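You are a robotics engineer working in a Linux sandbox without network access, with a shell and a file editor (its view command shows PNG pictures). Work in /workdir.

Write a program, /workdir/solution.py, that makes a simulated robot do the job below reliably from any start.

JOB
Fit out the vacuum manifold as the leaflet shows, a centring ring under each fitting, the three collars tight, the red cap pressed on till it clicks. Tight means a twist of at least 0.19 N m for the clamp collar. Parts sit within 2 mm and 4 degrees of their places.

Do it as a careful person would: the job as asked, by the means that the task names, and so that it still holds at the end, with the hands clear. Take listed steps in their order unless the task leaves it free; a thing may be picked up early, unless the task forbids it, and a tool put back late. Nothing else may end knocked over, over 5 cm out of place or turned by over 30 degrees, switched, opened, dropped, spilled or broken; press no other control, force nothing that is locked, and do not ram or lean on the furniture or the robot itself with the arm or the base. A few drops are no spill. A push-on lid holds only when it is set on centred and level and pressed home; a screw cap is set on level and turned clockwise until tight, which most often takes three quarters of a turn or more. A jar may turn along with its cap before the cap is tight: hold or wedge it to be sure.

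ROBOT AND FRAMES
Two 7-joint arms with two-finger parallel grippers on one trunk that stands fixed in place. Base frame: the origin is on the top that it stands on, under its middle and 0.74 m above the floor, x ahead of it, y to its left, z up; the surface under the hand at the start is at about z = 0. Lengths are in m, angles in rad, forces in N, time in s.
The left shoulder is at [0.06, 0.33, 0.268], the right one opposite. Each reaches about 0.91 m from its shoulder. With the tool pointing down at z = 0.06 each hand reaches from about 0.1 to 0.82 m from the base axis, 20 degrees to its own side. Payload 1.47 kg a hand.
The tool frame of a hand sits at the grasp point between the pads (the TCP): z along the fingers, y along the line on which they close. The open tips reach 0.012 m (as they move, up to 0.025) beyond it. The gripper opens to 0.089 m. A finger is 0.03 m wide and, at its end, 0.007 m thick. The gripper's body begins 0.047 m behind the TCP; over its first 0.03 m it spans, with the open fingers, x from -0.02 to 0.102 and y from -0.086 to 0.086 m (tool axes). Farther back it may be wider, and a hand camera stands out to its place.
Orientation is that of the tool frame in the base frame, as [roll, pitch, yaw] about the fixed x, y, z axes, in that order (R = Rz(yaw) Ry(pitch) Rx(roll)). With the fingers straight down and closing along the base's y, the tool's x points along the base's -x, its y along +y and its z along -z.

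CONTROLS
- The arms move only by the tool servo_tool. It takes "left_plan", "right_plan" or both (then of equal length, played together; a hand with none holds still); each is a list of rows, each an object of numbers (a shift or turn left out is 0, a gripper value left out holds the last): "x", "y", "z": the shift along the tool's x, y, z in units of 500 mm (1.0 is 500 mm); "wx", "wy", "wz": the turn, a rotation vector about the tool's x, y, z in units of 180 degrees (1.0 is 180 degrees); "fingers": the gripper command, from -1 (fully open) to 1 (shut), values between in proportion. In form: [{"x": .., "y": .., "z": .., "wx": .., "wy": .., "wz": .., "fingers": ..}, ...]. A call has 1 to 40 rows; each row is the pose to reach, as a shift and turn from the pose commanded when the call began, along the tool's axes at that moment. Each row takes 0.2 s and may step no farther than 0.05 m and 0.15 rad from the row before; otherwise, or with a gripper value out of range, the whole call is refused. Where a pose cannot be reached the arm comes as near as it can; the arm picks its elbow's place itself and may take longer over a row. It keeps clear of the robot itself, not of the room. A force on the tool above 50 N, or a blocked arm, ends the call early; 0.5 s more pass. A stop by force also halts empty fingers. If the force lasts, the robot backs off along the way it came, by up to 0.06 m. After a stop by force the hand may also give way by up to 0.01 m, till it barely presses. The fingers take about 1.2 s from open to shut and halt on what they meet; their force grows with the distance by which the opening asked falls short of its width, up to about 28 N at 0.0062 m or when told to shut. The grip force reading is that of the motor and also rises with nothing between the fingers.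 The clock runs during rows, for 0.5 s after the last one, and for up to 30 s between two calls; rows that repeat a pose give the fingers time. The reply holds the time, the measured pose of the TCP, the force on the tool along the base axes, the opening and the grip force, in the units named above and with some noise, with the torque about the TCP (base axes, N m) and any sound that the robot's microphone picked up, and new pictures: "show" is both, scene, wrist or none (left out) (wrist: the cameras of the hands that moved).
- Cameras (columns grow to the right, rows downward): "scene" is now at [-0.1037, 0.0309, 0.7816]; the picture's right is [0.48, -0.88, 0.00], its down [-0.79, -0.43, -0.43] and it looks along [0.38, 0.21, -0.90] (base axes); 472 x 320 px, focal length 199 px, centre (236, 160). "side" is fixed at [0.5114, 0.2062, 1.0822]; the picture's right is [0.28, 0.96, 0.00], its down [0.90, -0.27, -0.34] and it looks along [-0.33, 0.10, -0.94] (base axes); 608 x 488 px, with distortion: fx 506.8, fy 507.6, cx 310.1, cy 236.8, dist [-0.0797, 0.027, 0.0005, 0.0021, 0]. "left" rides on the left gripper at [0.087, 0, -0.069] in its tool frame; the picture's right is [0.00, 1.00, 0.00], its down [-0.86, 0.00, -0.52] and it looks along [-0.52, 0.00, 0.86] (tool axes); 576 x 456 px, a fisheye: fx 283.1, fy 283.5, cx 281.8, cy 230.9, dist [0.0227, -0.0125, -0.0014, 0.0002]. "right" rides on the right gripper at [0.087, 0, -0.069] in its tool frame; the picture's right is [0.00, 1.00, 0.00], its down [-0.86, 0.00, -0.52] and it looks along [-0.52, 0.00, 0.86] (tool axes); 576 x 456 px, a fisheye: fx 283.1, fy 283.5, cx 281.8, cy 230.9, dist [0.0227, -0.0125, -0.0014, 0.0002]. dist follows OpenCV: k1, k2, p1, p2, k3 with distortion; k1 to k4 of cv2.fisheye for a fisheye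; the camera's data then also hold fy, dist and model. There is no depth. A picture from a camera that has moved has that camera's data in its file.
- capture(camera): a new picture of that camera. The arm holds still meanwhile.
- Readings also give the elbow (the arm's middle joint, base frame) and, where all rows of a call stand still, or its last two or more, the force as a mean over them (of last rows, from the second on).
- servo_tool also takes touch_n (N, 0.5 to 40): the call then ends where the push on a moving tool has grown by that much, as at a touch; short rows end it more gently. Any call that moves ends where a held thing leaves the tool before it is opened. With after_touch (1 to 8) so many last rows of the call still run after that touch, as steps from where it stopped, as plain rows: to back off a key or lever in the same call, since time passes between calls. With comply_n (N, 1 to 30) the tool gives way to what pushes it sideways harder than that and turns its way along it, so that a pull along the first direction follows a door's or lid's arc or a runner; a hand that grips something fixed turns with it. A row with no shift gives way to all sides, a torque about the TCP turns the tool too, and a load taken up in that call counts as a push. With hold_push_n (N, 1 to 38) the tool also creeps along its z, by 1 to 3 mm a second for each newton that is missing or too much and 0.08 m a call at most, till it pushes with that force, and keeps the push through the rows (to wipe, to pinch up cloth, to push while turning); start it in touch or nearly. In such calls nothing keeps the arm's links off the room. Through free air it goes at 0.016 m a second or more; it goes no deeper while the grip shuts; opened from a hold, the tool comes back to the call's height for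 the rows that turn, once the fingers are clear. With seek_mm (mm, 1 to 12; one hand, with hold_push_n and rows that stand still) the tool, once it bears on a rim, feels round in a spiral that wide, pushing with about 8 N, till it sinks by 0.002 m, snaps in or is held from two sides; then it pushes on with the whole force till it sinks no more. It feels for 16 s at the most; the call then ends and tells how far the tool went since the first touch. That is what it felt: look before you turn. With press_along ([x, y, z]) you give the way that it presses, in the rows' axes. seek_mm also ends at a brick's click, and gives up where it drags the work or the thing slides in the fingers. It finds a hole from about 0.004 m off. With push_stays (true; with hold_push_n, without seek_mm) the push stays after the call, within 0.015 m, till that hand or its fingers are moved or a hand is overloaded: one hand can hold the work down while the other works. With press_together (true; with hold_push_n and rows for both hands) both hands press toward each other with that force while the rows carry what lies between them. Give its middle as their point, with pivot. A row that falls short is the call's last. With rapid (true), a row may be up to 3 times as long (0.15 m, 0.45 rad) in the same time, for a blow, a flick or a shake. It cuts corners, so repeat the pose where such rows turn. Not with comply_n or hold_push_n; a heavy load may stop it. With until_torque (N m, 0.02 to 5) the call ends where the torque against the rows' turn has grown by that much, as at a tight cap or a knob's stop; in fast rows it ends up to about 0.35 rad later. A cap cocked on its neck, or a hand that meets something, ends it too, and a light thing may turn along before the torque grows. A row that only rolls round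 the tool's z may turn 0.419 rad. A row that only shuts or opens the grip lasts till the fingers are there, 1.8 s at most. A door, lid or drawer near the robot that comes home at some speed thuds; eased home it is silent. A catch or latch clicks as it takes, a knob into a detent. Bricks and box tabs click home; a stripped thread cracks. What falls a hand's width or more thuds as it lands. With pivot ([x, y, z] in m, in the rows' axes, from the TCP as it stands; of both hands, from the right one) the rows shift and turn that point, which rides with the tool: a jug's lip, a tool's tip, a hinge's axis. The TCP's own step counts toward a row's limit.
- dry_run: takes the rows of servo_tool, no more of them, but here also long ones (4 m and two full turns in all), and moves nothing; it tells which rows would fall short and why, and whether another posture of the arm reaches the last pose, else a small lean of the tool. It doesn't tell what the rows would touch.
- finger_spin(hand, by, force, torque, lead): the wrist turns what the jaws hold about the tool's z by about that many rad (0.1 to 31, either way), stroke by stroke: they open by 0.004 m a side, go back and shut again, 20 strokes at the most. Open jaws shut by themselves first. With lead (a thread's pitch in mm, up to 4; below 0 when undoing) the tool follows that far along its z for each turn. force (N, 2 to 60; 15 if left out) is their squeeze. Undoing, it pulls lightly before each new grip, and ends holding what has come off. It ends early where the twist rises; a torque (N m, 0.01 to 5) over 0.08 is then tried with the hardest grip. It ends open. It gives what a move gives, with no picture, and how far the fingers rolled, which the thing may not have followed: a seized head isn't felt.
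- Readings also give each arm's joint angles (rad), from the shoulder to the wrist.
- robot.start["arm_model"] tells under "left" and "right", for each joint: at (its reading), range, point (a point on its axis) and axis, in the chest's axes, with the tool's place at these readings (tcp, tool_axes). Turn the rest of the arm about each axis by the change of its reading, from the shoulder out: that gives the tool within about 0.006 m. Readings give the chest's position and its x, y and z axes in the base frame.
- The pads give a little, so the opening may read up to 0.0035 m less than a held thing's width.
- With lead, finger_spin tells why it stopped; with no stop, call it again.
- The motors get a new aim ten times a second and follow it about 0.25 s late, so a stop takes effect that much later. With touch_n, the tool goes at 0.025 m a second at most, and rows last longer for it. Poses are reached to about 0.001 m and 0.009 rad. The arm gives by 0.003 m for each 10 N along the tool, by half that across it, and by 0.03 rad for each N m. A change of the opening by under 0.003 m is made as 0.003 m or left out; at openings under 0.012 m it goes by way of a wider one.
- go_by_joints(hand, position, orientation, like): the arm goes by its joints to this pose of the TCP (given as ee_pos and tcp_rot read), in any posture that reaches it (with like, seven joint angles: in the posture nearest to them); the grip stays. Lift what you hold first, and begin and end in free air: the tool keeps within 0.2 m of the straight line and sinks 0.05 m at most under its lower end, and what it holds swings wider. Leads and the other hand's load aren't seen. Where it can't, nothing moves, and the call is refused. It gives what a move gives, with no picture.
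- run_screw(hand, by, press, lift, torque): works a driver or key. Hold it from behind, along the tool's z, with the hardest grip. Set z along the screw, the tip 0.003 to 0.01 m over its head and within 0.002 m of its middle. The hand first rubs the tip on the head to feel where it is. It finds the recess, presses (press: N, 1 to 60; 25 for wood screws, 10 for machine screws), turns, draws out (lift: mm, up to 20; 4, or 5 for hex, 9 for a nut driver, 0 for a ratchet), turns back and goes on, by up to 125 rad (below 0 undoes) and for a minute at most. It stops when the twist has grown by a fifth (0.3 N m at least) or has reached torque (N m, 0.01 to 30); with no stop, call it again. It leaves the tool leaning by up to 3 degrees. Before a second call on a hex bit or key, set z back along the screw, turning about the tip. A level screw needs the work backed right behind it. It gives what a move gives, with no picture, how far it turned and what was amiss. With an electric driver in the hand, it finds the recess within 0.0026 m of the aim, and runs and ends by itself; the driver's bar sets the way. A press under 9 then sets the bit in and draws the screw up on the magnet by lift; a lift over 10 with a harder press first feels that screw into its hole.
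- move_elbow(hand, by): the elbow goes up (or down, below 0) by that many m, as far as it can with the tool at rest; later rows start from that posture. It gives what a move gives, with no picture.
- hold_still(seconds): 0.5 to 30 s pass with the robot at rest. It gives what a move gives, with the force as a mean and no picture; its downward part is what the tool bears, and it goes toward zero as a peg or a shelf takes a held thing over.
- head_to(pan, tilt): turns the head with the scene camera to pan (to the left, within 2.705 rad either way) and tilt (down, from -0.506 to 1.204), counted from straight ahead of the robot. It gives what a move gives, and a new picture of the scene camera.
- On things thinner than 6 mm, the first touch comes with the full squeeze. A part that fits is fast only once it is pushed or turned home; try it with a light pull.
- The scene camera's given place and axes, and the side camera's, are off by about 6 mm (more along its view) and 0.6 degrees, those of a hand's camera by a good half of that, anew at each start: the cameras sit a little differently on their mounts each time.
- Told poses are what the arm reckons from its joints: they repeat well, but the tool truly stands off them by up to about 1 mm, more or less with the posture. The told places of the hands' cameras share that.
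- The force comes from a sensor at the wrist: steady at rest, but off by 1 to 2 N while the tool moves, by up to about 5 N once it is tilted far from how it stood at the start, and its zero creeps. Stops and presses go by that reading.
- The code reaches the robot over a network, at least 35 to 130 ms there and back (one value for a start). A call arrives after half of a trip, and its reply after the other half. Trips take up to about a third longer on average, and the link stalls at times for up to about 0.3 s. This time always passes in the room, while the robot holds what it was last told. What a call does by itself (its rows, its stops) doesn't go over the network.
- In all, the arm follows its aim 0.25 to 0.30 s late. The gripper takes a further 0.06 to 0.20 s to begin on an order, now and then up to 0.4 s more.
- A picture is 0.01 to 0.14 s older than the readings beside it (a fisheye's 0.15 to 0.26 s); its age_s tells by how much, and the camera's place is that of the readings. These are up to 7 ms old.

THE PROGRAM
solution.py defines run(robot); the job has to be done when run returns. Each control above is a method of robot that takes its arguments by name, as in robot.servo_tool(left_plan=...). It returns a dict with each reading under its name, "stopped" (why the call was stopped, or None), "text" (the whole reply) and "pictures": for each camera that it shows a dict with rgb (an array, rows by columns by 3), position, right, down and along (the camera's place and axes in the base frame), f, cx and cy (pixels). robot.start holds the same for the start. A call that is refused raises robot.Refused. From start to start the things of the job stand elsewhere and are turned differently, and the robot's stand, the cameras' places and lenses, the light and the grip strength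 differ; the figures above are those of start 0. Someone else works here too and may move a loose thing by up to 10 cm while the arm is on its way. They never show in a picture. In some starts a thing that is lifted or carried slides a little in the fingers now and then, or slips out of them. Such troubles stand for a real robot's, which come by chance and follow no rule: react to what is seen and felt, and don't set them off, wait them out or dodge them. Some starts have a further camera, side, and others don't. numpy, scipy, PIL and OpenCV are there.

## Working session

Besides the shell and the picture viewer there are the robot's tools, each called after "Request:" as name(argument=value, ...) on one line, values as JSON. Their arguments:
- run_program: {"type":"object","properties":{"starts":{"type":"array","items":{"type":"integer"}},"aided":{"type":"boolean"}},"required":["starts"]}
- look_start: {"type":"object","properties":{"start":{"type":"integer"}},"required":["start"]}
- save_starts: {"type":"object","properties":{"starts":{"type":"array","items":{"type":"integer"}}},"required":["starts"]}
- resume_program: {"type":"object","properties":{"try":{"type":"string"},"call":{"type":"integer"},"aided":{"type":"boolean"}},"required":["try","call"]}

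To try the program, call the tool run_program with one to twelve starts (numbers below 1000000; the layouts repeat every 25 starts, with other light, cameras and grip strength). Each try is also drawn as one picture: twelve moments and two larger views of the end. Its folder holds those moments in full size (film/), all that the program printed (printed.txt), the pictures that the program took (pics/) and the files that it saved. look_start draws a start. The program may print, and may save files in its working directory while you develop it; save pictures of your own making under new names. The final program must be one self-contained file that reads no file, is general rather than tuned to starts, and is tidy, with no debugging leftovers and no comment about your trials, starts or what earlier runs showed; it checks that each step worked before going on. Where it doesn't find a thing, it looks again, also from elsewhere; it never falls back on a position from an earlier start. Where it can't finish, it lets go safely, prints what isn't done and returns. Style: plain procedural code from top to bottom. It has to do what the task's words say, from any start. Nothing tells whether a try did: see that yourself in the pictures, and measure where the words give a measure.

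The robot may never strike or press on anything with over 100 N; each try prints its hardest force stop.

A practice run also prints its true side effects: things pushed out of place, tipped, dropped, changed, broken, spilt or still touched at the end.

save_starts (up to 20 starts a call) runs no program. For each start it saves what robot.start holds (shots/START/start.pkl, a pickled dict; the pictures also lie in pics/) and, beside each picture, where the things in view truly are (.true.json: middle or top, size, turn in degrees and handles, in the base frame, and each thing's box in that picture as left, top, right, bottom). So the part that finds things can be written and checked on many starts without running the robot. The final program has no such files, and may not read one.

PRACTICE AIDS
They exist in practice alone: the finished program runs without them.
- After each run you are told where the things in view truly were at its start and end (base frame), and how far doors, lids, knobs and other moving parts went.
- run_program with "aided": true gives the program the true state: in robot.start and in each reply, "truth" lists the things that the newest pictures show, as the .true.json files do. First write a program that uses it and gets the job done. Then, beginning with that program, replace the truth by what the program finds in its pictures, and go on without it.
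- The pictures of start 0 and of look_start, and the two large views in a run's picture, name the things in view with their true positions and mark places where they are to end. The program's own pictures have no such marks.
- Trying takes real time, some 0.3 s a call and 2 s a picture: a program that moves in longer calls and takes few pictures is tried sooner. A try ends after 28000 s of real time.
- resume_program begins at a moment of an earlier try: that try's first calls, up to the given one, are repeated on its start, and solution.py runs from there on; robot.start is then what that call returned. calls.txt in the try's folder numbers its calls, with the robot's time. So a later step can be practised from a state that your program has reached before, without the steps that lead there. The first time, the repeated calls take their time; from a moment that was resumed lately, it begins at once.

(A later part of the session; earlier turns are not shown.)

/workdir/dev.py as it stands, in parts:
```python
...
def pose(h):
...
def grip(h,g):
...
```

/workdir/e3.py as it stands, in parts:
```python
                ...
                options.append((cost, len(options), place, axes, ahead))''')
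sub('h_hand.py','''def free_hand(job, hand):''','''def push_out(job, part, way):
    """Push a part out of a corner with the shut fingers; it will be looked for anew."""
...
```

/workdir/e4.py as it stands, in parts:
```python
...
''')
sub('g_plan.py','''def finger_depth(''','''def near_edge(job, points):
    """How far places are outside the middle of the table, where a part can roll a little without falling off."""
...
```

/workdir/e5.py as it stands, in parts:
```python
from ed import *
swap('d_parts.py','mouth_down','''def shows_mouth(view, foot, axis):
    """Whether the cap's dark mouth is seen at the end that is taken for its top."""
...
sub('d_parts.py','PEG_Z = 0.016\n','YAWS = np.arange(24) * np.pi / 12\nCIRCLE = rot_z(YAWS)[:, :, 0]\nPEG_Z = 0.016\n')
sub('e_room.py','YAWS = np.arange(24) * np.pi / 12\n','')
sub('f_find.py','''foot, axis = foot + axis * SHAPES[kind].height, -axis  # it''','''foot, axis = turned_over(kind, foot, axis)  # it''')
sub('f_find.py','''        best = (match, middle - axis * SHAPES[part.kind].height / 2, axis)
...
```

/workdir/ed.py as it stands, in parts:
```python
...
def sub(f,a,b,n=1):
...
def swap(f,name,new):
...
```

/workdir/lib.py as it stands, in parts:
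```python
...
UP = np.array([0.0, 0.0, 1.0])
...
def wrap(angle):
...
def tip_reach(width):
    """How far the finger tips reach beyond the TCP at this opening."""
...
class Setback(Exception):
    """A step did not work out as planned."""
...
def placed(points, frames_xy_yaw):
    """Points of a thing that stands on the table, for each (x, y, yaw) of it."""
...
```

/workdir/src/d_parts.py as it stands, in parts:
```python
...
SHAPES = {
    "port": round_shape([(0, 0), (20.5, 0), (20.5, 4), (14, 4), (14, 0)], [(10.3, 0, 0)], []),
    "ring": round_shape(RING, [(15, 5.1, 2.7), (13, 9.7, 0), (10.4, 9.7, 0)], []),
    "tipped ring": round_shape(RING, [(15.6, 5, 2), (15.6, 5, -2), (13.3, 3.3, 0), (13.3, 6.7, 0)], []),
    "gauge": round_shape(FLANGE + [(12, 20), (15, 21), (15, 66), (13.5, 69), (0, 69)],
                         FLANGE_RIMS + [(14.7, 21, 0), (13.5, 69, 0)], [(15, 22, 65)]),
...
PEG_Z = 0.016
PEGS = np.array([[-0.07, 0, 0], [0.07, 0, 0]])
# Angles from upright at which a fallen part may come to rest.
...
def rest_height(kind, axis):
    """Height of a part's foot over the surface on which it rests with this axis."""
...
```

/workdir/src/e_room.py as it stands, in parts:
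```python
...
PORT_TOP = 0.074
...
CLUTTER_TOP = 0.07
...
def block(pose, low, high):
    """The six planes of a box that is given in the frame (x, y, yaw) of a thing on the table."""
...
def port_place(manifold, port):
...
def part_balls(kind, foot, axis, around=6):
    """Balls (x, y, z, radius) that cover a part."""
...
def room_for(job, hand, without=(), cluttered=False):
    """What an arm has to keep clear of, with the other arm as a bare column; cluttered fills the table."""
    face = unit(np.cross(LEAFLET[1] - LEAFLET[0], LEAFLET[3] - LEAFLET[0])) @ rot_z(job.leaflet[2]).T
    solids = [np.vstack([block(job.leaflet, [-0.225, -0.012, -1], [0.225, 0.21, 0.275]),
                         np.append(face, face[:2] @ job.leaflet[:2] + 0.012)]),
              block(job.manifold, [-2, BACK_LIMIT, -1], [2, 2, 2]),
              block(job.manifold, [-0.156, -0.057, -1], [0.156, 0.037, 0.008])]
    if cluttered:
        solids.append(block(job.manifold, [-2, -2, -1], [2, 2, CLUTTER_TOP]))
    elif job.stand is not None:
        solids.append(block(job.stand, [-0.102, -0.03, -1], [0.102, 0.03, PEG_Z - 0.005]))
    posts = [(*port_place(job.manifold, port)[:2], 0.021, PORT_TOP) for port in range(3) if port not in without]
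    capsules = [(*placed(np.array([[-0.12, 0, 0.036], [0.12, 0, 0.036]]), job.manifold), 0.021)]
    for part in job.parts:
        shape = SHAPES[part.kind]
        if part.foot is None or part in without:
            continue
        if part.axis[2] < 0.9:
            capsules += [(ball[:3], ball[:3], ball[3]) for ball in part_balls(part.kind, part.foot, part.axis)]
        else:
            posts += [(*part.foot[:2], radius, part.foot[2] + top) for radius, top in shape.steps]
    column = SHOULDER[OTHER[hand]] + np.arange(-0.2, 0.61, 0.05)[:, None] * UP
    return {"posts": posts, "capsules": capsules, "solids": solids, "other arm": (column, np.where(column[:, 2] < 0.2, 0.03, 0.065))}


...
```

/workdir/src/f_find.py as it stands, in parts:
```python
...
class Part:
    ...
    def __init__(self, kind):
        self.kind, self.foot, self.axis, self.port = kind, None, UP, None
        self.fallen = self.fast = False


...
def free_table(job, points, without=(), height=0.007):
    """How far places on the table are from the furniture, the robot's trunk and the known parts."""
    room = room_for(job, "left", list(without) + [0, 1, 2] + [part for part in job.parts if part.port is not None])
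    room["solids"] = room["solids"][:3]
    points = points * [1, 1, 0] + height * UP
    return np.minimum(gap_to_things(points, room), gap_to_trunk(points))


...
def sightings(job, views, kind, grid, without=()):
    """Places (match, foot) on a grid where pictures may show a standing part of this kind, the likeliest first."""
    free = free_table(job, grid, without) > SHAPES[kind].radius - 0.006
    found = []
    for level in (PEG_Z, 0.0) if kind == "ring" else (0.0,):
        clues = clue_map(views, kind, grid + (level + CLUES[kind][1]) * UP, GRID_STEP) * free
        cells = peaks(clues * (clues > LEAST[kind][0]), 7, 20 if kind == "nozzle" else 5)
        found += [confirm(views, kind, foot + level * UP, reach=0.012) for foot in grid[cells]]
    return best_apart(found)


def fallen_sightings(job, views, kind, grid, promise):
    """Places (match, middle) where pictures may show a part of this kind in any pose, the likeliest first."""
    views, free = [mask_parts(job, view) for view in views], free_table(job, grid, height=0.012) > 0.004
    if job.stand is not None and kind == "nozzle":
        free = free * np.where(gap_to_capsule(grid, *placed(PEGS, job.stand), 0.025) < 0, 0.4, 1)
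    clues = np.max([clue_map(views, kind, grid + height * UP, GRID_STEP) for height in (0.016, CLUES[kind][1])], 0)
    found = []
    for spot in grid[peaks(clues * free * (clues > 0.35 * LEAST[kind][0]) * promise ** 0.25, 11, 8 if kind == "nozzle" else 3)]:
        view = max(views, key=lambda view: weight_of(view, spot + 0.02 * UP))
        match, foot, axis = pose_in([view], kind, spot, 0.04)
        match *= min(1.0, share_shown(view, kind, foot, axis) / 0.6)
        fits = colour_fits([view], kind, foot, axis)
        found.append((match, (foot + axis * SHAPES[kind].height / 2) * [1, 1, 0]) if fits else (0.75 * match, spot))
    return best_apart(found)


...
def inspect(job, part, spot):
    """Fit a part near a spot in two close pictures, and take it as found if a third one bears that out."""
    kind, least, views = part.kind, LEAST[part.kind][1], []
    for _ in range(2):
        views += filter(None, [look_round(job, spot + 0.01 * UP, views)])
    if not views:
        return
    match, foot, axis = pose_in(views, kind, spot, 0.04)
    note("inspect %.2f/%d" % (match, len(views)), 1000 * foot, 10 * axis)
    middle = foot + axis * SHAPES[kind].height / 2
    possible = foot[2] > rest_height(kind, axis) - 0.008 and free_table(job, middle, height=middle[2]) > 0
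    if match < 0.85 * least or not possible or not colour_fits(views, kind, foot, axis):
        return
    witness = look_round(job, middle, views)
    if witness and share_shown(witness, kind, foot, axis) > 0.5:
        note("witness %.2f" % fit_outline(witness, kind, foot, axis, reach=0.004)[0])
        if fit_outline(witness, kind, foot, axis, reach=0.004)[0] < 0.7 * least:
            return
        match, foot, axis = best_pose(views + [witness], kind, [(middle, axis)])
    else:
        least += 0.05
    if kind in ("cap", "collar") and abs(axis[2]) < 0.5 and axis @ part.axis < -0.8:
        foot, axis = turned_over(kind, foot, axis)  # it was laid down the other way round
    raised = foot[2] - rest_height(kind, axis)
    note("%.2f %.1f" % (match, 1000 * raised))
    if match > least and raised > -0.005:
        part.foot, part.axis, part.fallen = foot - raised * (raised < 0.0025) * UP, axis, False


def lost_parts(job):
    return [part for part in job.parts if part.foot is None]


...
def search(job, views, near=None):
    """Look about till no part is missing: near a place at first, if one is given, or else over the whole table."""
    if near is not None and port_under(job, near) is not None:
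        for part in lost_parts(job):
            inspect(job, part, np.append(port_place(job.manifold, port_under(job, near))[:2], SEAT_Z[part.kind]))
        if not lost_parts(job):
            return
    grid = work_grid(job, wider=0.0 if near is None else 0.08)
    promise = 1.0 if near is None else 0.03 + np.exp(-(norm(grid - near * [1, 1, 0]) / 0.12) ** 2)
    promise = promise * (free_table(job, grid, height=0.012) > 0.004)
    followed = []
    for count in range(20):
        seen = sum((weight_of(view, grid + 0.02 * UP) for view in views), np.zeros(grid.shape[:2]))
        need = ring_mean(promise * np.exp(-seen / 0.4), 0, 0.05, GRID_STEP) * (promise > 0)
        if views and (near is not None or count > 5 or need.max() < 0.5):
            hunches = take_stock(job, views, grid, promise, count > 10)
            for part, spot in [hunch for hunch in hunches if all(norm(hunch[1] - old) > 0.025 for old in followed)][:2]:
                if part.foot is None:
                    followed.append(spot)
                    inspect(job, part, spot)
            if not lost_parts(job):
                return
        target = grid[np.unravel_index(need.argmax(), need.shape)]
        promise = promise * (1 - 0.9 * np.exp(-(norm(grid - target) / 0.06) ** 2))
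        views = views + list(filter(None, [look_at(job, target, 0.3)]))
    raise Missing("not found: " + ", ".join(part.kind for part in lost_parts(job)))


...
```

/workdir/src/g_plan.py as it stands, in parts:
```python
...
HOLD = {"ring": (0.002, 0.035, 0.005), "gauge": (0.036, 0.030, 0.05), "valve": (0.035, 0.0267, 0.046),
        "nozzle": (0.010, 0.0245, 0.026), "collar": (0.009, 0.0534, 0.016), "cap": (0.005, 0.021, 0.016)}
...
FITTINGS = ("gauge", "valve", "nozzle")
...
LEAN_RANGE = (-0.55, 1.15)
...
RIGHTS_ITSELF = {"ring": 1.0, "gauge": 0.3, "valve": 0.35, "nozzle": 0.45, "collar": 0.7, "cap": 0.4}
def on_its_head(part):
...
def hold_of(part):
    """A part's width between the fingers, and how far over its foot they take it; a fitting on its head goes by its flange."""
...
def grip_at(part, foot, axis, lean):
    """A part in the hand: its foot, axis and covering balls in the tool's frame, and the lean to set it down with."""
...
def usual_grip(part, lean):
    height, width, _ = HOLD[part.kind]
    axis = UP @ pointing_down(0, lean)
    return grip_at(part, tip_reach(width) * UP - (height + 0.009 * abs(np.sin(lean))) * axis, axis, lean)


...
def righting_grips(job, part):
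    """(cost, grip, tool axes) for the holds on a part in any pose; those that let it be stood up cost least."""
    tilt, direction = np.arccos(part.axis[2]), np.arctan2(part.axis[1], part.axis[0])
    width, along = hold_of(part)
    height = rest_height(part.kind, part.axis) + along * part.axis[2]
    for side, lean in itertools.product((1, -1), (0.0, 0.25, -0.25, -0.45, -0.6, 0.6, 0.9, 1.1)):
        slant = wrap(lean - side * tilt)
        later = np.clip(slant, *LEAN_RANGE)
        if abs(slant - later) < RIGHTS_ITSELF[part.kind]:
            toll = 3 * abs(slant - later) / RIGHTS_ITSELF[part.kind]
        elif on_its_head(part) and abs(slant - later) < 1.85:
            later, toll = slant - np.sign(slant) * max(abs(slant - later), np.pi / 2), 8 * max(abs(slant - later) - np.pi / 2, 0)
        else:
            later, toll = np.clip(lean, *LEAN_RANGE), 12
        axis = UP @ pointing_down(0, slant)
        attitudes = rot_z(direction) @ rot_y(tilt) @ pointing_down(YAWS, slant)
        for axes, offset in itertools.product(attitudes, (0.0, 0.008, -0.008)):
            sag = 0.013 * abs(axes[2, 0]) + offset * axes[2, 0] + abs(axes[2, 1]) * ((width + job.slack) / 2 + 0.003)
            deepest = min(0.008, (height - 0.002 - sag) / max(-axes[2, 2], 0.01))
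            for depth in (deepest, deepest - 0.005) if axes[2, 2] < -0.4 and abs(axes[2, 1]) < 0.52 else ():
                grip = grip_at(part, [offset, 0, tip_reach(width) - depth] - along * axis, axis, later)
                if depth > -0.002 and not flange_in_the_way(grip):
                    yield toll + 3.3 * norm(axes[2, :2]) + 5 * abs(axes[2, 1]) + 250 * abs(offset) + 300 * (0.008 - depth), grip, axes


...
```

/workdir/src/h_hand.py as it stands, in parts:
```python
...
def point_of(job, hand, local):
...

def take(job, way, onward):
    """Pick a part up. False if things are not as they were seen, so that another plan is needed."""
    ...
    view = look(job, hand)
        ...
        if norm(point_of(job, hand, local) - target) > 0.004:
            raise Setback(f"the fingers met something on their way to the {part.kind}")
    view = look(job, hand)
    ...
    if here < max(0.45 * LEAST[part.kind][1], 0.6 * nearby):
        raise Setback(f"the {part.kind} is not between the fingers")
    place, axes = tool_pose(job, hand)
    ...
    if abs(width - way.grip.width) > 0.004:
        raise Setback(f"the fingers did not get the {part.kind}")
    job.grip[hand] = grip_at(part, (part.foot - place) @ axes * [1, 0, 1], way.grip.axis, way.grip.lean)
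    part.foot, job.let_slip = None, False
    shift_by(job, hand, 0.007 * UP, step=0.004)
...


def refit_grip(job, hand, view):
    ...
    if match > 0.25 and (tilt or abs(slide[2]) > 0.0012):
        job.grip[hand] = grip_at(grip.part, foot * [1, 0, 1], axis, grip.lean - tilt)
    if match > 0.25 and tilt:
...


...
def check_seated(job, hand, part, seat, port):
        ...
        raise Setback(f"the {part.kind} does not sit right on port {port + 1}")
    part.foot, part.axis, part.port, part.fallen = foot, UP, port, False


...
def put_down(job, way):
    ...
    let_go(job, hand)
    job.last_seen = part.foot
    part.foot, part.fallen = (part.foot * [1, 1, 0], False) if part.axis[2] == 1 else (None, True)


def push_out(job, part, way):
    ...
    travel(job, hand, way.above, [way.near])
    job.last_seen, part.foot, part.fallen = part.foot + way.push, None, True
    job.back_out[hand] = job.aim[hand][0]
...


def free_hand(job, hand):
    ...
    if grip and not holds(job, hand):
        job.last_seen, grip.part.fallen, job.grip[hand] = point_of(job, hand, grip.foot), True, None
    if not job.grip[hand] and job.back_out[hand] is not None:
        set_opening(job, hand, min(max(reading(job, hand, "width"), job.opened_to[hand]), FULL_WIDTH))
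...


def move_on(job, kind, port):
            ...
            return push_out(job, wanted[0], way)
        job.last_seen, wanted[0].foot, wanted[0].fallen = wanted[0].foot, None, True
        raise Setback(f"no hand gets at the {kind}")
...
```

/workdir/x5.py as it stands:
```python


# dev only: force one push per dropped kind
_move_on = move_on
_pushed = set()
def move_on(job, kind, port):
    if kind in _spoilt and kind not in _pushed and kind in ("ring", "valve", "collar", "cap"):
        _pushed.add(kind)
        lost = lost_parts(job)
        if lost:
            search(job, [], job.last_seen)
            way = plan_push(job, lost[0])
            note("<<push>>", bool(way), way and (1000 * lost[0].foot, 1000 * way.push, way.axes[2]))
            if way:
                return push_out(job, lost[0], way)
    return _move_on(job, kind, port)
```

```bash
cd /workdir && sed -n 1,312p src/a_kin.py; cat mc.py; cat f2.py; cat hook.py x4.py
```

```text
"""Fit out the vacuum manifold: rings, fittings, collars and the red cap."""
import itertools
from types import SimpleNamespace

import cv2
import numpy as np
from scipy import ndimage
from scipy.optimize import least_squares
from scipy.spatial.transform import Rotation

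# ---------------------------------------------------------------- the robot

HANDS = ("left", "right")
OTHER = {"left": "right", "right": "left"}
SHOULDER = {"left": np.array([0.06, 0.33, 0.268]), "right": np.array([0.06, -0.33, 0.268])}
SIGN = {"left": np.array([-1.0, 1, -1, 1, -1, 1, -1]), "right": np.ones(7)}
LINKS = np.array([[0, 0, 0], [0, 0, 0], [0, 0, 0.293], [0.0525, 0, 0],
                  [-0.0775, 0, 0.3425], [0, 0, 0], [-0.076, 0, 0.097]])
FLANGE_TO_TCP = 0.1498
LOW = np.array([-3.054, -2.024, -3.054, -0.052, -3.054, -1.658, -3.054])
HIGH = np.array([3.054, 2.059, 3.054, 3.159, 3.054, 3.106, 3.054])
FLIP = np.diag([-1.0, -1.0, 1.0])
UP = np.array([0.0, 0.0, 1.0])
FULL_WIDTH = 0.0888
CAMERA_AT = np.array([0.087, 0.0, -0.069])

# Capsules (frame, from, to, radius) of the right arm; frame 7 is the tool's. The left mirrors it.
ARM_CAPSULES = [
    (0, (0, -0.02, 0), (0, 0.07, 0), 0.052),
    (1, (0, 0.075, 0), (0, 0.075, 0.11), 0.048), (1, (0, 0.04, 0.11), (0, -0.02, 0.11), 0.05),
    (1, (0, 0, 0.16), (0, 0, 0.2), 0.046),
    (2, (0, 0, -0.05), (0.0525, 0, 0), 0.05), (2, (0.0525, 0.015, 0), (0.0525, -0.07, 0), 0.048),
    (3, (-0.04, -0.07, 0.03), (-0.0775, -0.07, 0.06), 0.046), (3, (-0.0775, 0, 0.05), (-0.0775, 0, 0.19), 0.047),
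    (4, (0, -0.03, -0.115), (0, -0.06, -0.08), 0.036), (4, (0, -0.06, -0.04), (0, -0.06, 0), 0.04),
    (5, (0, 0, 0), (-0.076, 0, -0.01), 0.044), (5, (-0.076, 0, 0.025), (-0.076, 0, 0.07), 0.042),
    (7, (0, 0, -0.145), (0, 0, -0.115), 0.04), (7, (0, -0.025, -0.08), (0, 0.025, -0.08), 0.031),
    (7, (0.012, -0.03, -0.06), (0.012, 0.03, -0.06), 0.013), (7, (-0.012, -0.03, -0.06), (-0.012, 0.03, -0.06), 0.013),
    (7, (0.04, 0, -0.088), (0.065, 0, -0.08), 0.012), (7, (0.087, 0, -0.074), (0.087, 0, -0.074), 0.023),
    (7, (-0.04, -0.012, -0.125), (-0.04, 0.012, -0.125), 0.02),
    (7, (-0.035, -0.012, -0.095), (-0.035, 0.012, -0.095), 0.018)]
# Balls of one finger: x, y beyond the pad, height over the tip, radius.
FINGER_BALLS = np.array([
    [-0.011, 0.0035, 0.004, 0.0045], [0, 0.0035, 0.004, 0.0045], [0.011, 0.0035, 0.004, 0.0045],
    [-0.009, 0.005, 0.015, 0.007], [0.009, 0.005, 0.015, 0.007],
    [-0.007, 0.008, 0.029, 0.009], [0.007, 0.008, 0.029, 0.009],
    [0, 0.016, 0.045, 0.016], [0, 0.025, 0.063, 0.017]])
# The camera mast: capsules (from, to, radius), and the middle and half size of the plate at its foot.
MAST = [((0, 0, 0.02), (0, 0, 0.06), 0.046), ((-0.078, 0, 0.1), (-0.078, 0, 0.1), 0.035),
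        ((0, 0, 0.1), (-0.16, 0, 0.76), 0.024), ((-0.16, 0, 0.8), (-0.16, 0, 0.8), 0.11)]
MAST_PLATE = np.array([[-0.003, 0, 0.098], [0.077, 0.028, 0.009]])


def unit(v):
    return v / (np.linalg.norm(v, axis=-1, keepdims=True) + 1e-12)


def norm(v):
    return np.linalg.norm(v, axis=-1)


def dot(a, b):
    return (a * b).sum(-1)


def wrap(angle):
    return (angle + np.pi) % (2 * np.pi) - np.pi


def rot_z(angle):
    angle = np.asarray(angle, float)
    c, s, o = np.cos(angle), np.sin(angle), np.zeros_like(angle)
    return np.stack([c, -s, o, s, c, o, o, o, o + 1], -1).reshape(angle.shape + (3, 3))


def rot_y(angle):
    angle = np.asarray(angle, float)
    c, s, o = np.cos(angle), np.sin(angle), np.zeros_like(angle)
    return np.stack([c, o, s, o, o + 1, o, -s, o, c], -1).reshape(angle.shape + (3, 3))


def from_rotvec(vector):
    return Rotation.from_rotvec(vector).as_matrix()


def to_rotvec(matrix):
    return Rotation.from_matrix(matrix).as_rotvec()


def pointing_down(yaw, lean=0.0):
    """Tool axes with the camera looking towards yaw; a lean above 0 swings the wrist away from the camera."""
    return rot_z(yaw) @ np.diag([-1.0, 1.0, -1.0]) @ rot_y(lean)


def yaw_of(axes):
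    return np.arctan2(-axes[0, 1], axes[1, 1])


def tip_reach(width):
    """How far the finger tips reach beyond the TCP at this opening."""
    return np.sqrt(0.055 ** 2 - (width / 2 - 0.0089) ** 2) - 0.030


def frames(hand, joints):
    """Place and axes of the seven joints and of the tool."""
    angles = np.asarray(joints, float) * SIGN[hand]
    place = np.broadcast_to(SHOULDER[hand], angles.shape[:-1] + (3,))
    axes = np.broadcast_to(np.eye(3), angles.shape[:-1] + (3, 3))
    out = []
    for j in range(7):
        place = place + axes @ LINKS[j]
        axes = axes @ (rot_y if j % 2 else rot_z)(angles[..., j])
        out.append((place, axes))
    out.append((place + axes[..., 2] * FLANGE_TO_TCP, axes @ FLIP))
    return out


def postures(hand, place, axes, count=120):
    """Joint angles that reach a tool pose, in closed form for a sweep of the last joint."""
    a7 = np.linspace(-2.9, 2.9, count)
    r6 = axes @ FLIP @ rot_z(-a7)
    wrist = place - axes[:, 2] * FLANGE_TO_TCP - r6 @ LINKS[6] - SHOULDER[hand]
    reach = norm(wrist)
    upper, fore = LINKS[2] + LINKS[3], LINKS[4]
    y6 = r6[:, :, 1]
    flat = wrist - dot(wrist, y6)[:, None] * y6
    found = []
    with np.errstate(invalid="ignore", divide="ignore"):
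        a4 = (np.arccos((reach ** 2 - upper @ upper - fore @ fore) / (2 * norm(upper) * norm(fore)))
              + np.arctan2(upper[0], upper[2]) - np.arctan2(fore[0], fore[2]))
        local = upper @ rot_y(a4) + fore
        cosine = (local[:, 2] / norm(flat))[:, None]
        for cone, side in itertools.product((1, -1), (1, -1)):
            z4 = cosine * unit(flat) + cone * np.sqrt(1 - cosine ** 2) * np.cross(y6, unit(flat))
            x4 = (wrist - local[:, 2:] * z4) / local[:, :1]
            r4 = np.stack([x4, np.cross(z4, x4), z4], -1)
            r3, rest = r4 @ rot_y(-a4), np.swapaxes(r4, 1, 2) @ r6
            found.append(np.stack([
                np.arctan2(side * r3[:, 1, 2], side * r3[:, 0, 2]), side * np.arccos(r3[:, 2, 2]),
                np.arctan2(side * r3[:, 2, 1], -side * r3[:, 2, 0]), a4,
                np.arctan2(-rest[:, 0, 1], rest[:, 1, 1]), np.arctan2(-rest[:, 2, 0], rest[:, 2, 2]), a7], -1))
    joints = np.concatenate(found) * SIGN[hand]
    return joints[((joints > LOW + 0.1) & (joints < HIGH - 0.1)).all(1)]


def follow(hand, joints, place, axes):
    """The postures (steps, arms, 7) that arms pass while their tools go straight to a pose."""
    joints = np.array(joints, float).reshape(-1, 7)
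    from_place, from_axes = (np.array(a) for a in frames(hand, joints)[7])
    turn = to_rotvec(axes @ np.swapaxes(from_axes, 1, 2))
    steps = int(max(2, np.ceil(norm(place - from_place).max() / 0.015), np.ceil(norm(turn).max() / 0.12)))
    passed = []
    for share in np.arange(1, steps + 1) / steps:
        aim_place, aim_axes = from_place + share * (place - from_place), from_rotvec(share * turn) @ from_axes
        for _ in range(2):
            chain = frames(hand, joints)
            spins = np.stack([chain[j][1][:, :, 1 if j % 2 else 2] * SIGN[hand][j] for j in range(7)], 1)
            levers = np.stack([chain[7][0] - chain[j][0] for j in range(7)], 1)
            jac = np.concatenate([np.cross(spins, levers), spins], 2)
            miss = np.concatenate([aim_place - chain[7][0], to_rotvec(aim_axes @ np.swapaxes(chain[7][1], 1, 2))], 1)
            step = jac @ np.linalg.solve(np.swapaxes(jac, 1, 2) @ jac + 1e-4 * np.eye(6), miss[:, :, None])
            joints = joints + np.clip(step[:, :, 0], -0.3, 0.3)
        passed.append(joints)
    passed = np.array(passed)
    lost = (norm(frames(hand, joints)[7][0] - place) > 0.002) | ((passed < LOW + 0.03) | (passed > HIGH - 0.03)).any((0, 2))
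    return passed, ~lost


# ---------------------------------------------------------------- clearance

def arm_balls(hand):
    rows = []
    for frame, a, b, radius in ARM_CAPSULES:
        count = int(np.ceil(norm(np.subtract(b, a)) / radius)) + 1
        rows += [(frame, *point, radius) for point in np.linspace(a, b, count)]
    return np.array(rows) * [1, 1, -1 if hand == "left" else 1, 1, 1]


ARM_BALLS = {hand: arm_balls(hand) for hand in HANDS}


def hand_balls(width, load=None):
    """Balls (x, y, z, radius) of the fingers and of what they hold, in the tool's frame."""
    finger = FINGER_BALLS * [1, 1, -1, 1] + [0, width / 2, tip_reach(width), 0]
    knuckle = np.append((finger[-1, :3] + [0, 0.035, -0.09]) / 2, 0.018)
    side = np.vstack([finger, knuckle])
    return np.vstack([side, side * [1, -1, 1, 1]] + ([] if load is None else [load]))


def body_balls(hand, joints, width, load=None):
    """Centres (postures, balls, 3), radii and frame numbers of a whole arm."""
    extra = hand_balls(width, load)
    balls = np.vstack([ARM_BALLS[hand], np.c_[np.full(len(extra), 7), extra]])
    chain = frames(hand, np.reshape(joints, (-1, 7)))
    link = balls[:, 0].astype(int)
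    centres = np.concatenate([chain[j][0][:, None] + balls[link == j, 1:4] @ np.swapaxes(chain[j][1], 1, 2)
                              for j in np.unique(link)], 1)
    return centres, balls[:, 4], link


def gap_to_capsule(points, a, b, radius):
    a, span = np.asarray(a, float), np.subtract(b, a)
    along = np.clip((points - a) @ span / (span @ span + 1e-12), 0, 1)
    return norm(points - a - along[..., None] * span) - radius


def gap_to_post(points, x, y, radius, top):
    out, over = np.hypot(points[..., 0] - x, points[..., 1] - y) - radius, points[..., 2] - top
    return np.hypot(np.maximum(out, 0), np.maximum(over, 0)) + np.minimum(np.maximum(out, over), 0)


def gap_to_balls(points, centres, radii):
    squares = dot(points, points)[..., None] + dot(centres, centres) - 2 * points @ centres.T
    return (np.sqrt(np.maximum(squares, 0)) - radii).min(-1)


def gap_to_things(points, room):
    """Distance to the things on the table, less the berth that each is given."""
    gap = np.full(points.shape[:-1], 1.0)
    for post in room["posts"]:
        gap = np.minimum(gap, gap_to_post(points, *post))
    for capsule in room["capsules"]:
        gap = np.minimum(gap, gap_to_capsule(points, *capsule))
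    for planes in room["solids"]:
        gap = np.minimum(gap, (points @ planes[:, :3].T - planes[:, 3]).max(-1))
    return gap


def gap_to_trunk(points):
    gap = norm(np.maximum(np.abs(points - MAST_PLATE[0]) - MAST_PLATE[1], 0))
    for capsule in MAST:
        gap = np.minimum(gap, gap_to_capsule(points, *capsule))
    gap = np.minimum(gap, gap_to_post(points, 0, 0, 0.05, 0.04))
    for x, y, _ in SHOULDER.values():
        gap = np.minimum(gap, gap_to_post(points, x, y, 0.048, 0.27))
        gap = np.minimum(gap, gap_to_post(points, x, y, 0.064, 0.012))
        gap = np.minimum(gap, gap_to_post(points, x - 0.07, y, 0.028, 0.05))
    return gap


def clearance(hand, joints, room, width, load=None, hand_only=False):
    """Room left round the arm and the hand with its load, for each posture."""
    centres, radii, link = body_balls(hand, joints, width, load)
    outer = link >= 2
    gap = gap_to_things(centres, room) - radii
    gap[:, outer] = np.minimum(gap[:, outer], gap_to_trunk(centres[:, outer]) - radii[outer] - 0.006)
    gap = np.minimum(gap, gap_to_balls(centres, *room["other arm"]) - radii - 0.025)
    if hand_only:
        return gap[:, link == 7].min(1)
    far, near = link >= 5, link <= 2
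    apart = norm(centres[:, far, None] - centres[:, None, near]) - radii[near]
    gap[:, far] = np.minimum(gap[:, far], apart.min(-1) - radii[far] - 0.008)
    far, near = link == 7, link == 3
    apart = norm(centres[:, far, None] - centres[:, None, near]) - radii[near]
    gap[:, far] = np.minimum(gap[:, far], apart.min(-1) - radii[far])
    bulky = np.arange(len(radii)) < len(ARM_BALLS[hand])
    gap[:, bulky] = np.minimum(gap[:, bulky], centres[:, bulky, 2] - radii[bulky])
    gap[:, ~bulky] = np.minimum(gap[:, ~bulky], 4 * (centres[:, ~bulky, 2] - radii[~bulky]) - 0.005)
    return np.minimum(gap[:, link < 7].min(1) - 0.01, gap[:, link == 7].min(1))


def awkwardness(joints):
    """How far postures are from elbow up, wrist straight and the joints in mid range."""
    joints = np.asarray(joints)
    edge = np.maximum(0, 0.5 - np.minimum(joints - LOW, HIGH - joints))
    return (0.5 * joints[..., 4] ** 2 + 0.15 * joints[..., 2] ** 2 + 0.03 * joints[..., 0] ** 2
            + 0.02 * joints[..., 6] ** 2 + 3 * (edge ** 2).sum(-1) + 2 * np.maximum(0, 0.6 - joints[..., 5]))


def between(a, b, step=0.04):
    weights = np.array([1, 1, 0.7, 0.7, 0.5, 0.4, 0.2])
    return np.linspace(a, b, int(np.abs((b - a) * weights).max() / step) + 2)


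def joint_path(hand, start, goal, room, width, load, rng, margin=0.015):
    """Postures between which the arm can go straight by its joints, or None."""
    at_ends = clearance(hand, [start, goal], room, width, load)

    def free(a, b):
        way = between(a, b, 0.025)
        needed = np.minimum(margin, np.minimum(at_ends[0] - 0.003 + 0.05 * norm(way - start),
                                               at_ends[1] - 0.003 + 0.05 * norm(way - goal)))
        return all((clearance(hand, way[k::4], room, width, load) >= needed[k::4]).all()
                   for k in (2, 0, 1, 3) if len(way) > k)

    if free(start, goal):
        return [goal]
    trees = [[(start, None)], [(goal, None)]]
    for attempt in range(1000):
        grown, other = trees[attempt % 2], trees[1 - attempt % 2]
        share = rng.uniform(-0.2, 1.2)
        spread = np.array([0.7, 0.5, 0.5, 0.5, 0.4, 0.5, 1.0]) * min(0.4 + attempt / 200, 2.0)
        sample = np.clip(start + share * (goal - start) + spread * rng.normal(size=7), LOW + 0.12, HIGH - 0.12)
        nearest = min(grown, key=lambda node: norm(node[0] - sample))
        sample = nearest[0] + (sample - nearest[0]) * min(1.0, rng.uniform(0.3, 1.2) / norm(sample - nearest[0]))
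        if not free(nearest[0], sample):
            continue
        grown.append((sample, nearest))
        partner = min(other, key=lambda node: norm(node[0] - sample))
        if free(sample, partner[0]):
            halves = []
            for node in (grown[-1], partner)[::-1 if attempt % 2 else 1]:
                halves.append([])
                while node:
                    halves[-1].append(node[0])
                    node = node[1]
            way = halves[0][::-1] + halves[1]
            path, here = [], 0
            while here < len(way) - 1:
                here = next(k for k in range(len(way) - 1, here, -1) if k == here + 1 or free(way[here], way[k]))
                path.append(way[here])
            return path
    return joint_path(hand, start, goal, room, width, load, rng, 0.003) if margin > 0.003 else None
from f2 import *
import lib
lib.note=lambda *a:None
def trial(seed):
    rng=np.random.default_rng(seed);i=rng.choice([k for k in range(25) if k!=17]);job=layout(i)
    step=rng.integers(10)
    for kind,port in STEPS[:step+1]:
        part=sorted([p for p in job.parts if p.kind==kind and p.port is None],key=lambda part: norm((part.foot - port_place(job.manifold, port))[:2]))[0]
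        if (kind,port)!=STEPS[step]: part.port=port;part.foot=np.append(port_place(job.manifold,port)[:2],SEAT_Z[kind])
    a,b=part.foot*[1,1,0],port_place(job.manifold,port)*[1,1,0];part.foot=None
    room=room_for(job,'left');room['solids']=room['solids'][:2]+[block(job.manifold, [-0.153, -0.055, -1], [0.153, 0.035, 0.006])]+room['solids'][3:]
    while True:
        tilt=rng.choice({'ring':[0],'gauge':[0,1.65,1.65],'valve':[0,1.7,1.7],'nozzle':[0,1.85,1.85],'collar':[0,np.pi/2,np.pi],'cap':[0,np.pi/2,np.pi/2,np.pi]}[kind])
        axis=rot_z(rng.uniform(0,7))@[np.sin(tilt),0,np.cos(tilt)] if tilt not in (0,np.pi) else np.cos(tilt)*UP
        spot=a+rng.uniform(0,0.9)*(b-a)+rng.normal(size=3)*[0.06,0.06,0]
        foot=spot-axis*[1,1,0]*SHAPES[kind].height/2+rest_height(kind,axis)*UP
        B=part_balls(kind,foot,axis,12)
        if min(gap_to_things(B[:,:3],room).min(),gap_to_trunk(B[:,:3]).min())>0.006 and spot[0]>-0.1: break
    t0=time.time()
    views=[[y for y in YAWS[::2] if any(viewpoint(job,h,spot+0.01*UP,d*s,[y],sl)[1] is not None for h in HANDS for s in (1,1.35) for sl in sls)] for d,sls in ((0.19,(0.45,)),)]
    if len(views[0])<3: views+=[[y for y in YAWS[::2] if any(viewpoint(job,h,spot+0.01*UP,0.24*s,[y],sl)[1] is not None for h in HANDS for s in (1,1.35) for sl in (0.7,0.45))]]
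    part.foot,part.axis=foot,axis
    t0=time.time();pl=plan_move(job,part,port);t1=time.time()
    what='direct' if pl and pl[2] else 'none' if not pl else 'right' if (pointing_down(0,pl[0].grip.lean)@pl[0].grip.axis)[2]>min(axis[2]+0.5,0.9) else 'move'
    if not pl:
        w=plan_push(job,part);what+='+push' if w else '+FAIL'
    return (seed,int(i),kind,round(float(tilt),1),spot[:2].round(3).tolist(),round(float(free_table(job,spot,[part],0.012)),3),[len(v) for v in views],what,round(t1-t0),round(time.time()-t1))
if __name__=='__main__':
    from collections import Counter
    seeds=range(int(sys.argv[1]),int(sys.argv[2])) if len(sys.argv)==3 else map(int,sys.argv[2:])
    with Pool(2) as P: o=P.map(trial,list(seeds),1)
    print(Counter(x[7] for x in o))
    for x in o:
        if x[7][:4]=='none' or x[6][-1]<3: print(*x)
from tv import *
import sys
from multiprocessing import Pool
CAL={}
for d in sorted(glob.glob('runs/01[345]*')):
    if os.path.exists(d+'/cal.pkl'): CAL[int(d.split('start')[1])%25]=rec(d+'/cal.pkl')
MAN=rec('manifolds.pkl')
for d in sorted(glob.glob('runs/0[2-9]*')):
    if os.path.exists(d+'/v022.pkl'):
        r=rec(d+'/v022.pkl');CAL[int(d.split('start')[1])%25]=(None,{'left':r['manifold']},r['leaflet'])
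def layout(i):
    T=rec("all.pkl")[i];job=SimpleNamespace(stand=None,state={},parts=[],parked={h:True for h in HANDS},grip={h:None for h in HANDS},shunned=[],margin=0.004,slack=0.016,rng=np.random.default_rng(0),trail={h:None for h in HANDS})
    for h in HANDS: job.state[h+'_joint angles']=PARKED.copy();job.state[h+'_width']=FULL_WIDTH
    job.manifold=CAL[i][1]['left'] if i in CAL else np.array(MAN[i][-1] if len(MAN[i])==2 else MAN[i])
    for t in T:
        if t['name'] in KIND:
            p=Part(KIND[t['name']]);p.foot=np.array(t['centre'][:2]+[t['foot_top_z'][0]]);job.parts.append(p)
        if t['name']=='ring stand': job.stand=np.array(t['centre'][:2]+[np.radians(t['yaw'])])
        if t['name']=='leaflet':
            y=np.radians(t['yaw']);job.leaflet=np.append(np.array(t['centre'][:2])-rot_z(y)[:2,1]*0.096,y)
    if i in CAL: job.leaflet=CAL[i][2]
    return job
def test(i):
    try: job=layout(i)
    except Exception as e: return f'{i} -- {e!r}'
    out=f'{i:2d} n={len(job.parts)} ';t0=time.time()
    for kind,port in STEPS:
        c=sorted([p for p in job.parts if p.kind==kind and p.port is None],key=lambda part: norm((part.foot - port_place(job.manifold, port))[:2]))
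        if not c: out+=f'{kind[:3]}? ';continue
        pl=next(filter(None,(plan_move(job,p,port) for p in c)),None)
        part=pl[0].grip.part if pl else c[0]
        out+=(f'{pl[0].hand[0]}{pl[0].cost+pl[1].cost:.1f}'+(f'/{kind[:3]}{pl[0].grip.lean:.2f}' if pl[0].grip.lean else '')+('' if pl[2] else '!STAGE')+('' if job.margin>0.003 else '!tight') if pl else f'FAIL-{kind}{part.foot[:2]}')+' '
        part.port=port;part.foot=np.append(port_place(job.manifold,port)[:2],SEAT_Z[kind])
    return out+'%.0fs'%(time.time()-t0)
if __name__=='__main__':
    with Pool(2) as P:
        for o in P.imap(test,[int(a) for a in sys.argv[1:]] or [i for i in range(25) if i!=17]): print(o,flush=True)


import pickle as _pk, os as _os, sys as _sys
np.set_printoptions(precision=1, suppress=True, linewidth=200)
_n = [0, 0]
_log = open("log.txt", "w")
def note(*a):
    first = str(a[0]) if a else ""
    _log.write(("\n" if first[:4] in ("ring", "gaug", "valv", "nozz", "coll", "cap2", "turn", "cap ", "SET:") else "") + " ".join(map(str, a)) + "; "); _log.flush()
_order = order
def order(job, control, **arguments):
    _n[1] += 1
    reply = _order(job, control, **arguments)
    if control == "capture":
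        _n[0] += 1
        cam = arguments["camera"]
        f = _sys._getframe(); names = []
        while f and len(names) < 5: names.append(f.f_code.co_name); f = f.f_back
        if "calibrate" not in names: _log.write(f"v{_n[0]} ")
        _pk.dump(dict(camera=cam, picture=reply["pictures"][cam], truth=reply.get("truth"), tag=names[2:], call=_n[1],
                      error=job.mount_error[cam], manifold=getattr(job, "manifold", None), leaflet=getattr(job, "leaflet", None),
                      mounts=dict(job.mount_error), manifold_for=dict(job.manifold_for), stand=job.stand,
                      parts=[(p.kind, p.foot, p.axis, p.port) for p in job.parts],
                      grip={h: g and (g.part.kind, g.foot, g.lean) for h, g in job.grip.items()},
                      state={k: v for k, v in job.state.items() if k.startswith(("left_", "right_", "t")) and k not in ("text", "truth")}),
                 open(f"v{_n[0]:03d}.pkl", "wb"))
    else:
        odd = [l for l in reply["text"].splitlines() if "heard" in l]
        if reply["stopped"] and not ("touch_n" in arguments or "until_torque" in arguments): odd.append(reply["stopped"][:90])
        if reply["stopped"] and "leaves" in reply["stopped"] + "" or reply["stopped"] and "held" in reply["stopped"]: odd.append(reply["stopped"][:90])
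        big = max(np.abs(reply[h + "_force"]).max() for h in HANDS)
        if big > 30 or reply["stopped"] and "50" in reply["stopped"]: odd.append("FORCE %.0f %s %s" % (big, [f.name for f in __import__("traceback").extract_stack()[-5:-2]], (reply["stopped"] or "")[:80]))
        if odd: _log.write(f"<<call {_n[1]} {control} {odd}>> ")
    return reply


# dev only: tip parts over on purpose to exercise the recovery
_put_on = put_on
_spoilt = set()
def put_on(job, way, port):
    part = way.grip.part; hand = way.hand
    if part.kind in _spoilt:
        return _put_on(job, way, port)
    _spoilt.add(part.kind)
    g = job.grip[hand]
    high = int(job.manifold[0] * 1e6 + len(_spoilt)) % 2
    for lean in ((1.1, 0.9) if part.kind != "ring" and not high else (0.5, 0.3)):
        g2 = grip_at(part, g.foot, g.axis, lean)
        w = way_to_table(job, hand, g2, tool_pose(job, hand)[0])
        if w: break
    if not w: return _put_on(job, way, port)
    travel(job, hand, w.above, [w.near])
    down = 0.02 if high else 0.06
    shift_by(job, hand, -down * UP, touch_n=5)
    set_opening(job, hand, g.width + 0.016); shift_by(job, hand, down * UP); job.let_slip = True
    raise Setback("dropped on purpose")
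```

```bash
cd /workdir && cp -r src src_026 && cat > e1.py <<'EOF'
from ed import *
# stand with pegs
sub('e_room.py','''    if cluttered:
        solids.append(block(job.manifold, [-2, -2, -1], [2, 2, CLUTTER_TOP]))
    elif job.stand is not None:
        solids.append(block(job.stand, [-0.102, -0.03, -1], [0.102, 0.03, PEG_Z - 0.005]))
    posts = [(*port_place(job.manifold, port)[:2], 0.021, PORT_TOP) for port in range(3) if port not in without]
''','''    posts = [(*port_place(job.manifold, port)[:2], 0.021, PORT_TOP) for port in range(3) if port not in without]
    if cluttered:
        solids.append(block(job.manifold, [-2, -2, -1], [2, 2, CLUTTER_TOP]))
    elif job.stand is not None and "stand" not in without:
        solids.append(block(job.stand, [-0.102, -0.03, -1], [0.102, 0.03, 0.008]))
        posts += [(x, y, *step) for x, y, _ in placed(PEGS, job.stand) for step in ((0.0135, PEG_Z), (0.009, 0.021))]
''',1)
sub('d_parts.py','PEGS = np.array([[-0.07, 0, 0], [0.07, 0, 0]])','PEGS = np.array([[-0.07, 0, 0], [0, 0, 0], [0.07, 0, 0]])',1)
sub('f_find.py','''    room = room_for(job, "left", list(without) + [0, 1, 2] + [part for part in job.parts if part.port is not None])
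    room["solids"] = room["solids"][:3]
''','''    room = room_for(job, "left", [*without, 0, 1, 2] + [part for part in job.parts if part.port is not None])
''',1)
sub('f_find.py','free = free_table(job, grid, without) > SHAPES','free = free_table(job, grid, [*without, "stand"]) > SHAPES',1)
sub('f_find.py','for view in views], free_table(job, grid, height=0.012) > 0.004','for view in views], free_table(job, grid, ["stand"], 0.012) > 0.004',1)
sub('f_find.py','*placed(PEGS, job.stand), 0.025)','*placed(PEGS[::2], job.stand), 0.025)',1)
sub('f_find.py','free_table(job, middle, height=middle[2]) > 0','free_table(job, middle, ["stand"], middle[2]) > 0',1)
sub('f_find.py','promise * (free_table(job, grid, height=0.012) > 0.004)','promise * (free_table(job, grid, ["stand"], 0.012) > 0.004)',1)
# fallen stays
sub('f_find.py','self.fallen = self.fast = False','self.fallen = self.missed = self.fast = False',1)
sub('f_find.py','part.foot, part.axis, part.fallen = foot - raised * (raised < 0.0025) * UP, axis, False','part.foot, part.axis = foot - raised * (raised < 0.0025) * UP, axis',1)
sub('f_find.py','''def lost_parts(job):''','''def lose(job, part, near):
    """Note that a part has to be looked for near a place, in any pose."""
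    job.last_seen, part.foot, part.fallen = near, None, True


def lost_parts(job):''',1)
sub('h_hand.py','''def take(job, way, onward):''','''def miss(job, part, message):
    """Give up a grasp; at every second one the part's pose is no longer trusted."""
    if part.missed:
        lose(job, part, part.foot)
    part.missed = not part.missed
    raise Setback(message)


def take(job, way, onward):''',1)
sub('h_hand.py','raise Setback(f"the fingers met something on their way to the {part.kind}")','miss(job, part, f"the fingers met something on their way to the {part.kind}")',1)
sub('h_hand.py','raise Setback(f"the {part.kind} is not between the fingers")','miss(job, part, f"the {part.kind} is not between the fingers")',1)
sub('h_hand.py','raise Setback(f"the fingers did not get the {part.kind}")','miss(job, part, f"the fingers did not get the {part.kind}")',1)
sub('h_hand.py','''    job.grip[hand] = grip_at(part, (part.foot - place) @ axes * [1, 0, 1], way.grip.axis, way.grip.lean)
    part.foot, job.let_slip = None, False''','''    job.grip[hand] = grip_at(part, way.grip.width, (part.foot - place) @ axes * [1, 0, 1], way.grip.axis, way.grip.lean)
    part.foot, part.missed, job.let_slip = None, False, False''',1)
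sub('h_hand.py','grip_at(grip.part, foot * [1, 0, 1], axis','grip_at(grip.part, grip.width, foot * [1, 0, 1], axis',1)
sub('h_hand.py','part.foot, part.axis, part.port, part.fallen = foot, UP, port, False','part.foot, part.axis, part.port = foot, UP, port',1)
sub('h_hand.py','''    job.last_seen = part.foot
    part.foot, part.fallen = (part.foot * [1, 1, 0], False) if part.axis[2] == 1 else (None, True)
''','''    part.foot, part.fallen = part.foot * [1, 1, 0], True
    if part.axis[2] < 1:
        lose(job, part, part.foot)
''',1)
sub('h_hand.py','job.last_seen, part.foot, part.fallen = part.foot + way.push, None, True','lose(job, part, part.foot + way.push)',1)
sub('h_hand.py','''        job.last_seen, grip.part.fallen, job.grip[hand] = point_of(job, hand, grip.foot), True, None
''','''        lose(job, grip.part, point_of(job, hand, grip.foot))
        job.grip[hand] = None
''',1)
sub('h_hand.py','job.last_seen, wanted[0].foot, wanted[0].fallen = wanted[0].foot, None, True','lose(job, wanted[0], wanted[0].foot)',1)
# flange hold
swap('g_plan.py','hold_of','''def places_to_hold(part):
    """(cost, width between the fingers, height over its foot) for the places at which a fallen part can be taken."""
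    widest = (2 * SHAPES[part.kind].radius, 0.002 if part.kind in FITTINGS else SHAPES[part.kind].height / 2)
    if on_its_head(part):
        return [(0, *widest)]
    return [(0, *HOLD[part.kind][1:])] + [(8, *widest)] * (part.kind in FITTINGS and part.axis[2] < 0.5)
''')
swap('g_plan.py','grip_at','''def grip_at(part, width, foot, axis, lean):
    """A part in the hand: its width, its foot, axis and covering balls in the tool's frame, and the lean to set it down with."""
    return SimpleNamespace(part=part, width=width, foot=foot, axis=axis, lean=lean, balls=part_balls(part.kind, foot, axis))
''')
sub('g_plan.py','return grip_at(part, tip_reach(width) * UP','return grip_at(part, width, tip_reach(width) * UP',1)
sub('g_plan.py','''    width, along = hold_of(part)
    height = rest_height(part.kind, part.axis) + along * part.axis[2]
    for side, lean in itertools.product((1, -1), (0.0, 0.25, -0.25, -0.45, -0.6, 0.6, 0.9, 1.1)):
        slant = wrap(lean - side * tilt)
''','''    leans = (0.0, 0.25, -0.25, -0.45, -0.6, 0.6, 0.9, 1.1)
    for (dislike, width, along), side, lean in itertools.product(places_to_hold(part), (1, -1), leans):
        height = rest_height(part.kind, part.axis) + along * part.axis[2]
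        slant = wrap(lean - side * tilt)
''',1)
sub('g_plan.py','''        if abs(slant - later) < RIGHTS_ITSELF[part.kind]:''','''        if abs(slant - later) < RIGHTS_ITSELF[part.kind] and not dislike:''',1)
sub('g_plan.py','later, toll = np.clip(lean, *LEAN_RANGE), 12','later, toll = np.clip(lean, *LEAN_RANGE), 12 + dislike',1)
sub('g_plan.py','grip = grip_at(part, [offset, 0,','grip = grip_at(part, width, [offset, 0,',1)
EOF
python3 e1.py && sed -i 's/grip_at(part, g.foot/grip_at(part, g.width, g.foot/' x4.py x5.py && python3 build.py hook.py && grep -n "hold_of\|grip_at(" src/*.py | cut -c1-170; export OMP_NUM_THREADS=1 OPENBLAS_NUM_THREADS=1; time python3 f2.py
```

```text
src/g_plan.py:30:def grip_at(part, width, foot, axis, lean):
src/g_plan.py:38:    return grip_at(part, width, tip_reach(width) * UP - (height + 0.009 * abs(np.sin(lean))) * axis, axis, lean)
src/g_plan.py:165:                grip = grip_at(part, width, [offset, 0, tip_reach(width) - depth] - along * axis, axis, later)
src/h_hand.py:72:    job.grip[hand] = grip_at(part, way.grip.width, (part.foot - place) @ axes * [1, 0, 1], way.grip.axis, way.grip.lean)
src/h_hand.py:93:        job.grip[hand] = grip_at(grip.part, grip.width, foot * [1, 0, 1], axis, grip.lean - tilt)
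 0 n=10 l1.4/rin-0.25 l2.0 l1.5 l0.8 r0.7 l1.3/noz-0.50 r1.3 r0.9 l0.8 r0.5 16s
 1 n=10 l1.1 l1.0 l1.4 l0.4 l0.3 r0.3/noz-0.25 r2.7 r2.2 r0.9 r0.7 12s
 2 n=10 l1.5 l1.7 l1.4 r0.3 r0.7/val-0.25 l0.5 r1.2 r1.7 r2.0 r1.0/cap-0.25 17s
 3 n=10 l2.7 l1.9 l1.4 l0.9 l1.0 l0.5 r1.2 r1.3 l0.7 r1.3/cap-0.25 12s
 4 n=10 l1.5 l1.5 l1.3 r0.2 l0.5 l0.5 r1.7/col-0.25 l7.6 r1.1 r1.2/cap-0.25 14s
 5 n=10 l1.3 l1.3 l1.2 r0.6 l0.8 r0.3 r1.4 r0.8/col-0.25 l2.0 r0.9 13s
 6 n=10 l1.5 l1.9 l2.2 l0.4 r0.2 l1.2 r1.5 r1.0 r1.2 r1.0/cap-0.25 13s
 7 n=10 l0.9 l1.0 l1.2 l0.4 r0.6/val-0.25 l0.8 r2.5 r2.3 r0.9 r0.8 13s
 8 n=10 l1.4 l1.5 l1.3 l0.3 r0.3 r0.3 r1.2 l1.1 l0.9 r0.8 15s
 9 n=10 l1.5 l1.9 l2.1 r0.4/gau0.25 l0.6 l1.2 r3.1/col-0.25 r0.7 l3.1 r0.9 14s
10 n=10 l1.2/rin-0.25 r1.8 l3.0 r0.3 r0.6 l1.7 l1.8 l0.7/col0.25 r2.4/col-0.25 l0.5 18s
11 n=10 l1.4 l1.4 l1.3 l0.3 r1.2 r0.3 r1.2 r2.2/col-0.25 r1.9 l0.9 13s
12 n=10 l1.6 l1.5 l1.4 r0.2 l0.4 r0.6 r2.5 l1.3 l1.2/col-0.25 r1.6/cap-0.25 14s
13 n=10 l1.5 l2.0 l2.2 l0.4 r0.3/val0.25 l1.5 r1.6 r1.4 l2.8 l1.1/cap-0.50 13s
14 n=10 l1.5 l1.5 l1.4 r0.2 l1.7 r0.4 r1.8/col-0.25 r0.9 l0.8/col-0.25 l1.1/cap-0.50 18s
15 n=10 l1.4 l1.5 l1.3 r0.3 r1.0/val-0.25 r0.4 r2.4/col0.25 l1.0 r2.3/col-0.25 r1.0/cap-0.50 16s
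16 n=10 l1.5/rin-0.25 l2.4 l1.6 r0.5/gau-0.25 l0.7 r1.1/noz-0.25 r1.3 r1.1 l0.7 r0.7 18s
18 n=10 r0.9/rin-0.25 l6.7 l2.7 r1.8/gau0.80 r0.3 r1.0 l2.0 l0.7 l0.6 r1.2 16s
19 n=10 r0.8 l1.4 l1.3 r0.4 l0.4 l1.0 r1.2 r1.2/col-0.25 l1.8/col-0.25 r0.8/cap-0.25 14s
20 n=10 l1.2 l1.3 l1.2 r0.3/gau-0.25 l1.0 l0.5 r2.0 r2.1/col0.25 l1.1 l0.9 14s
21 n=10 l3.1 l1.4 l0.9 l2.0/gau-0.25 l2.0/val-0.25 l0.5 r1.2 l1.2 l0.7 r1.2/cap-0.50 13s
22 n=10 l1.4 l1.5 l1.3 l0.4 r0.2 l0.6 l1.6/col-0.25 l0.6/col-0.25 r1.0/col-0.25 l0.9 14s
23 n=10 l1.5/rin-0.25 l2.1 l1.5 l1.2 r0.3 l0.7 r2.2 r1.0/col-0.25 r0.6 l1.2 15s
24 n=10 l1.6 l1.6 l1.4 r0.4 l0.5 l0.5 r1.3 r0.6/col-0.25 r0.9 l1.7 13s
real	2m54.415s
user	5m41.503s
sys	0m1.143s
```

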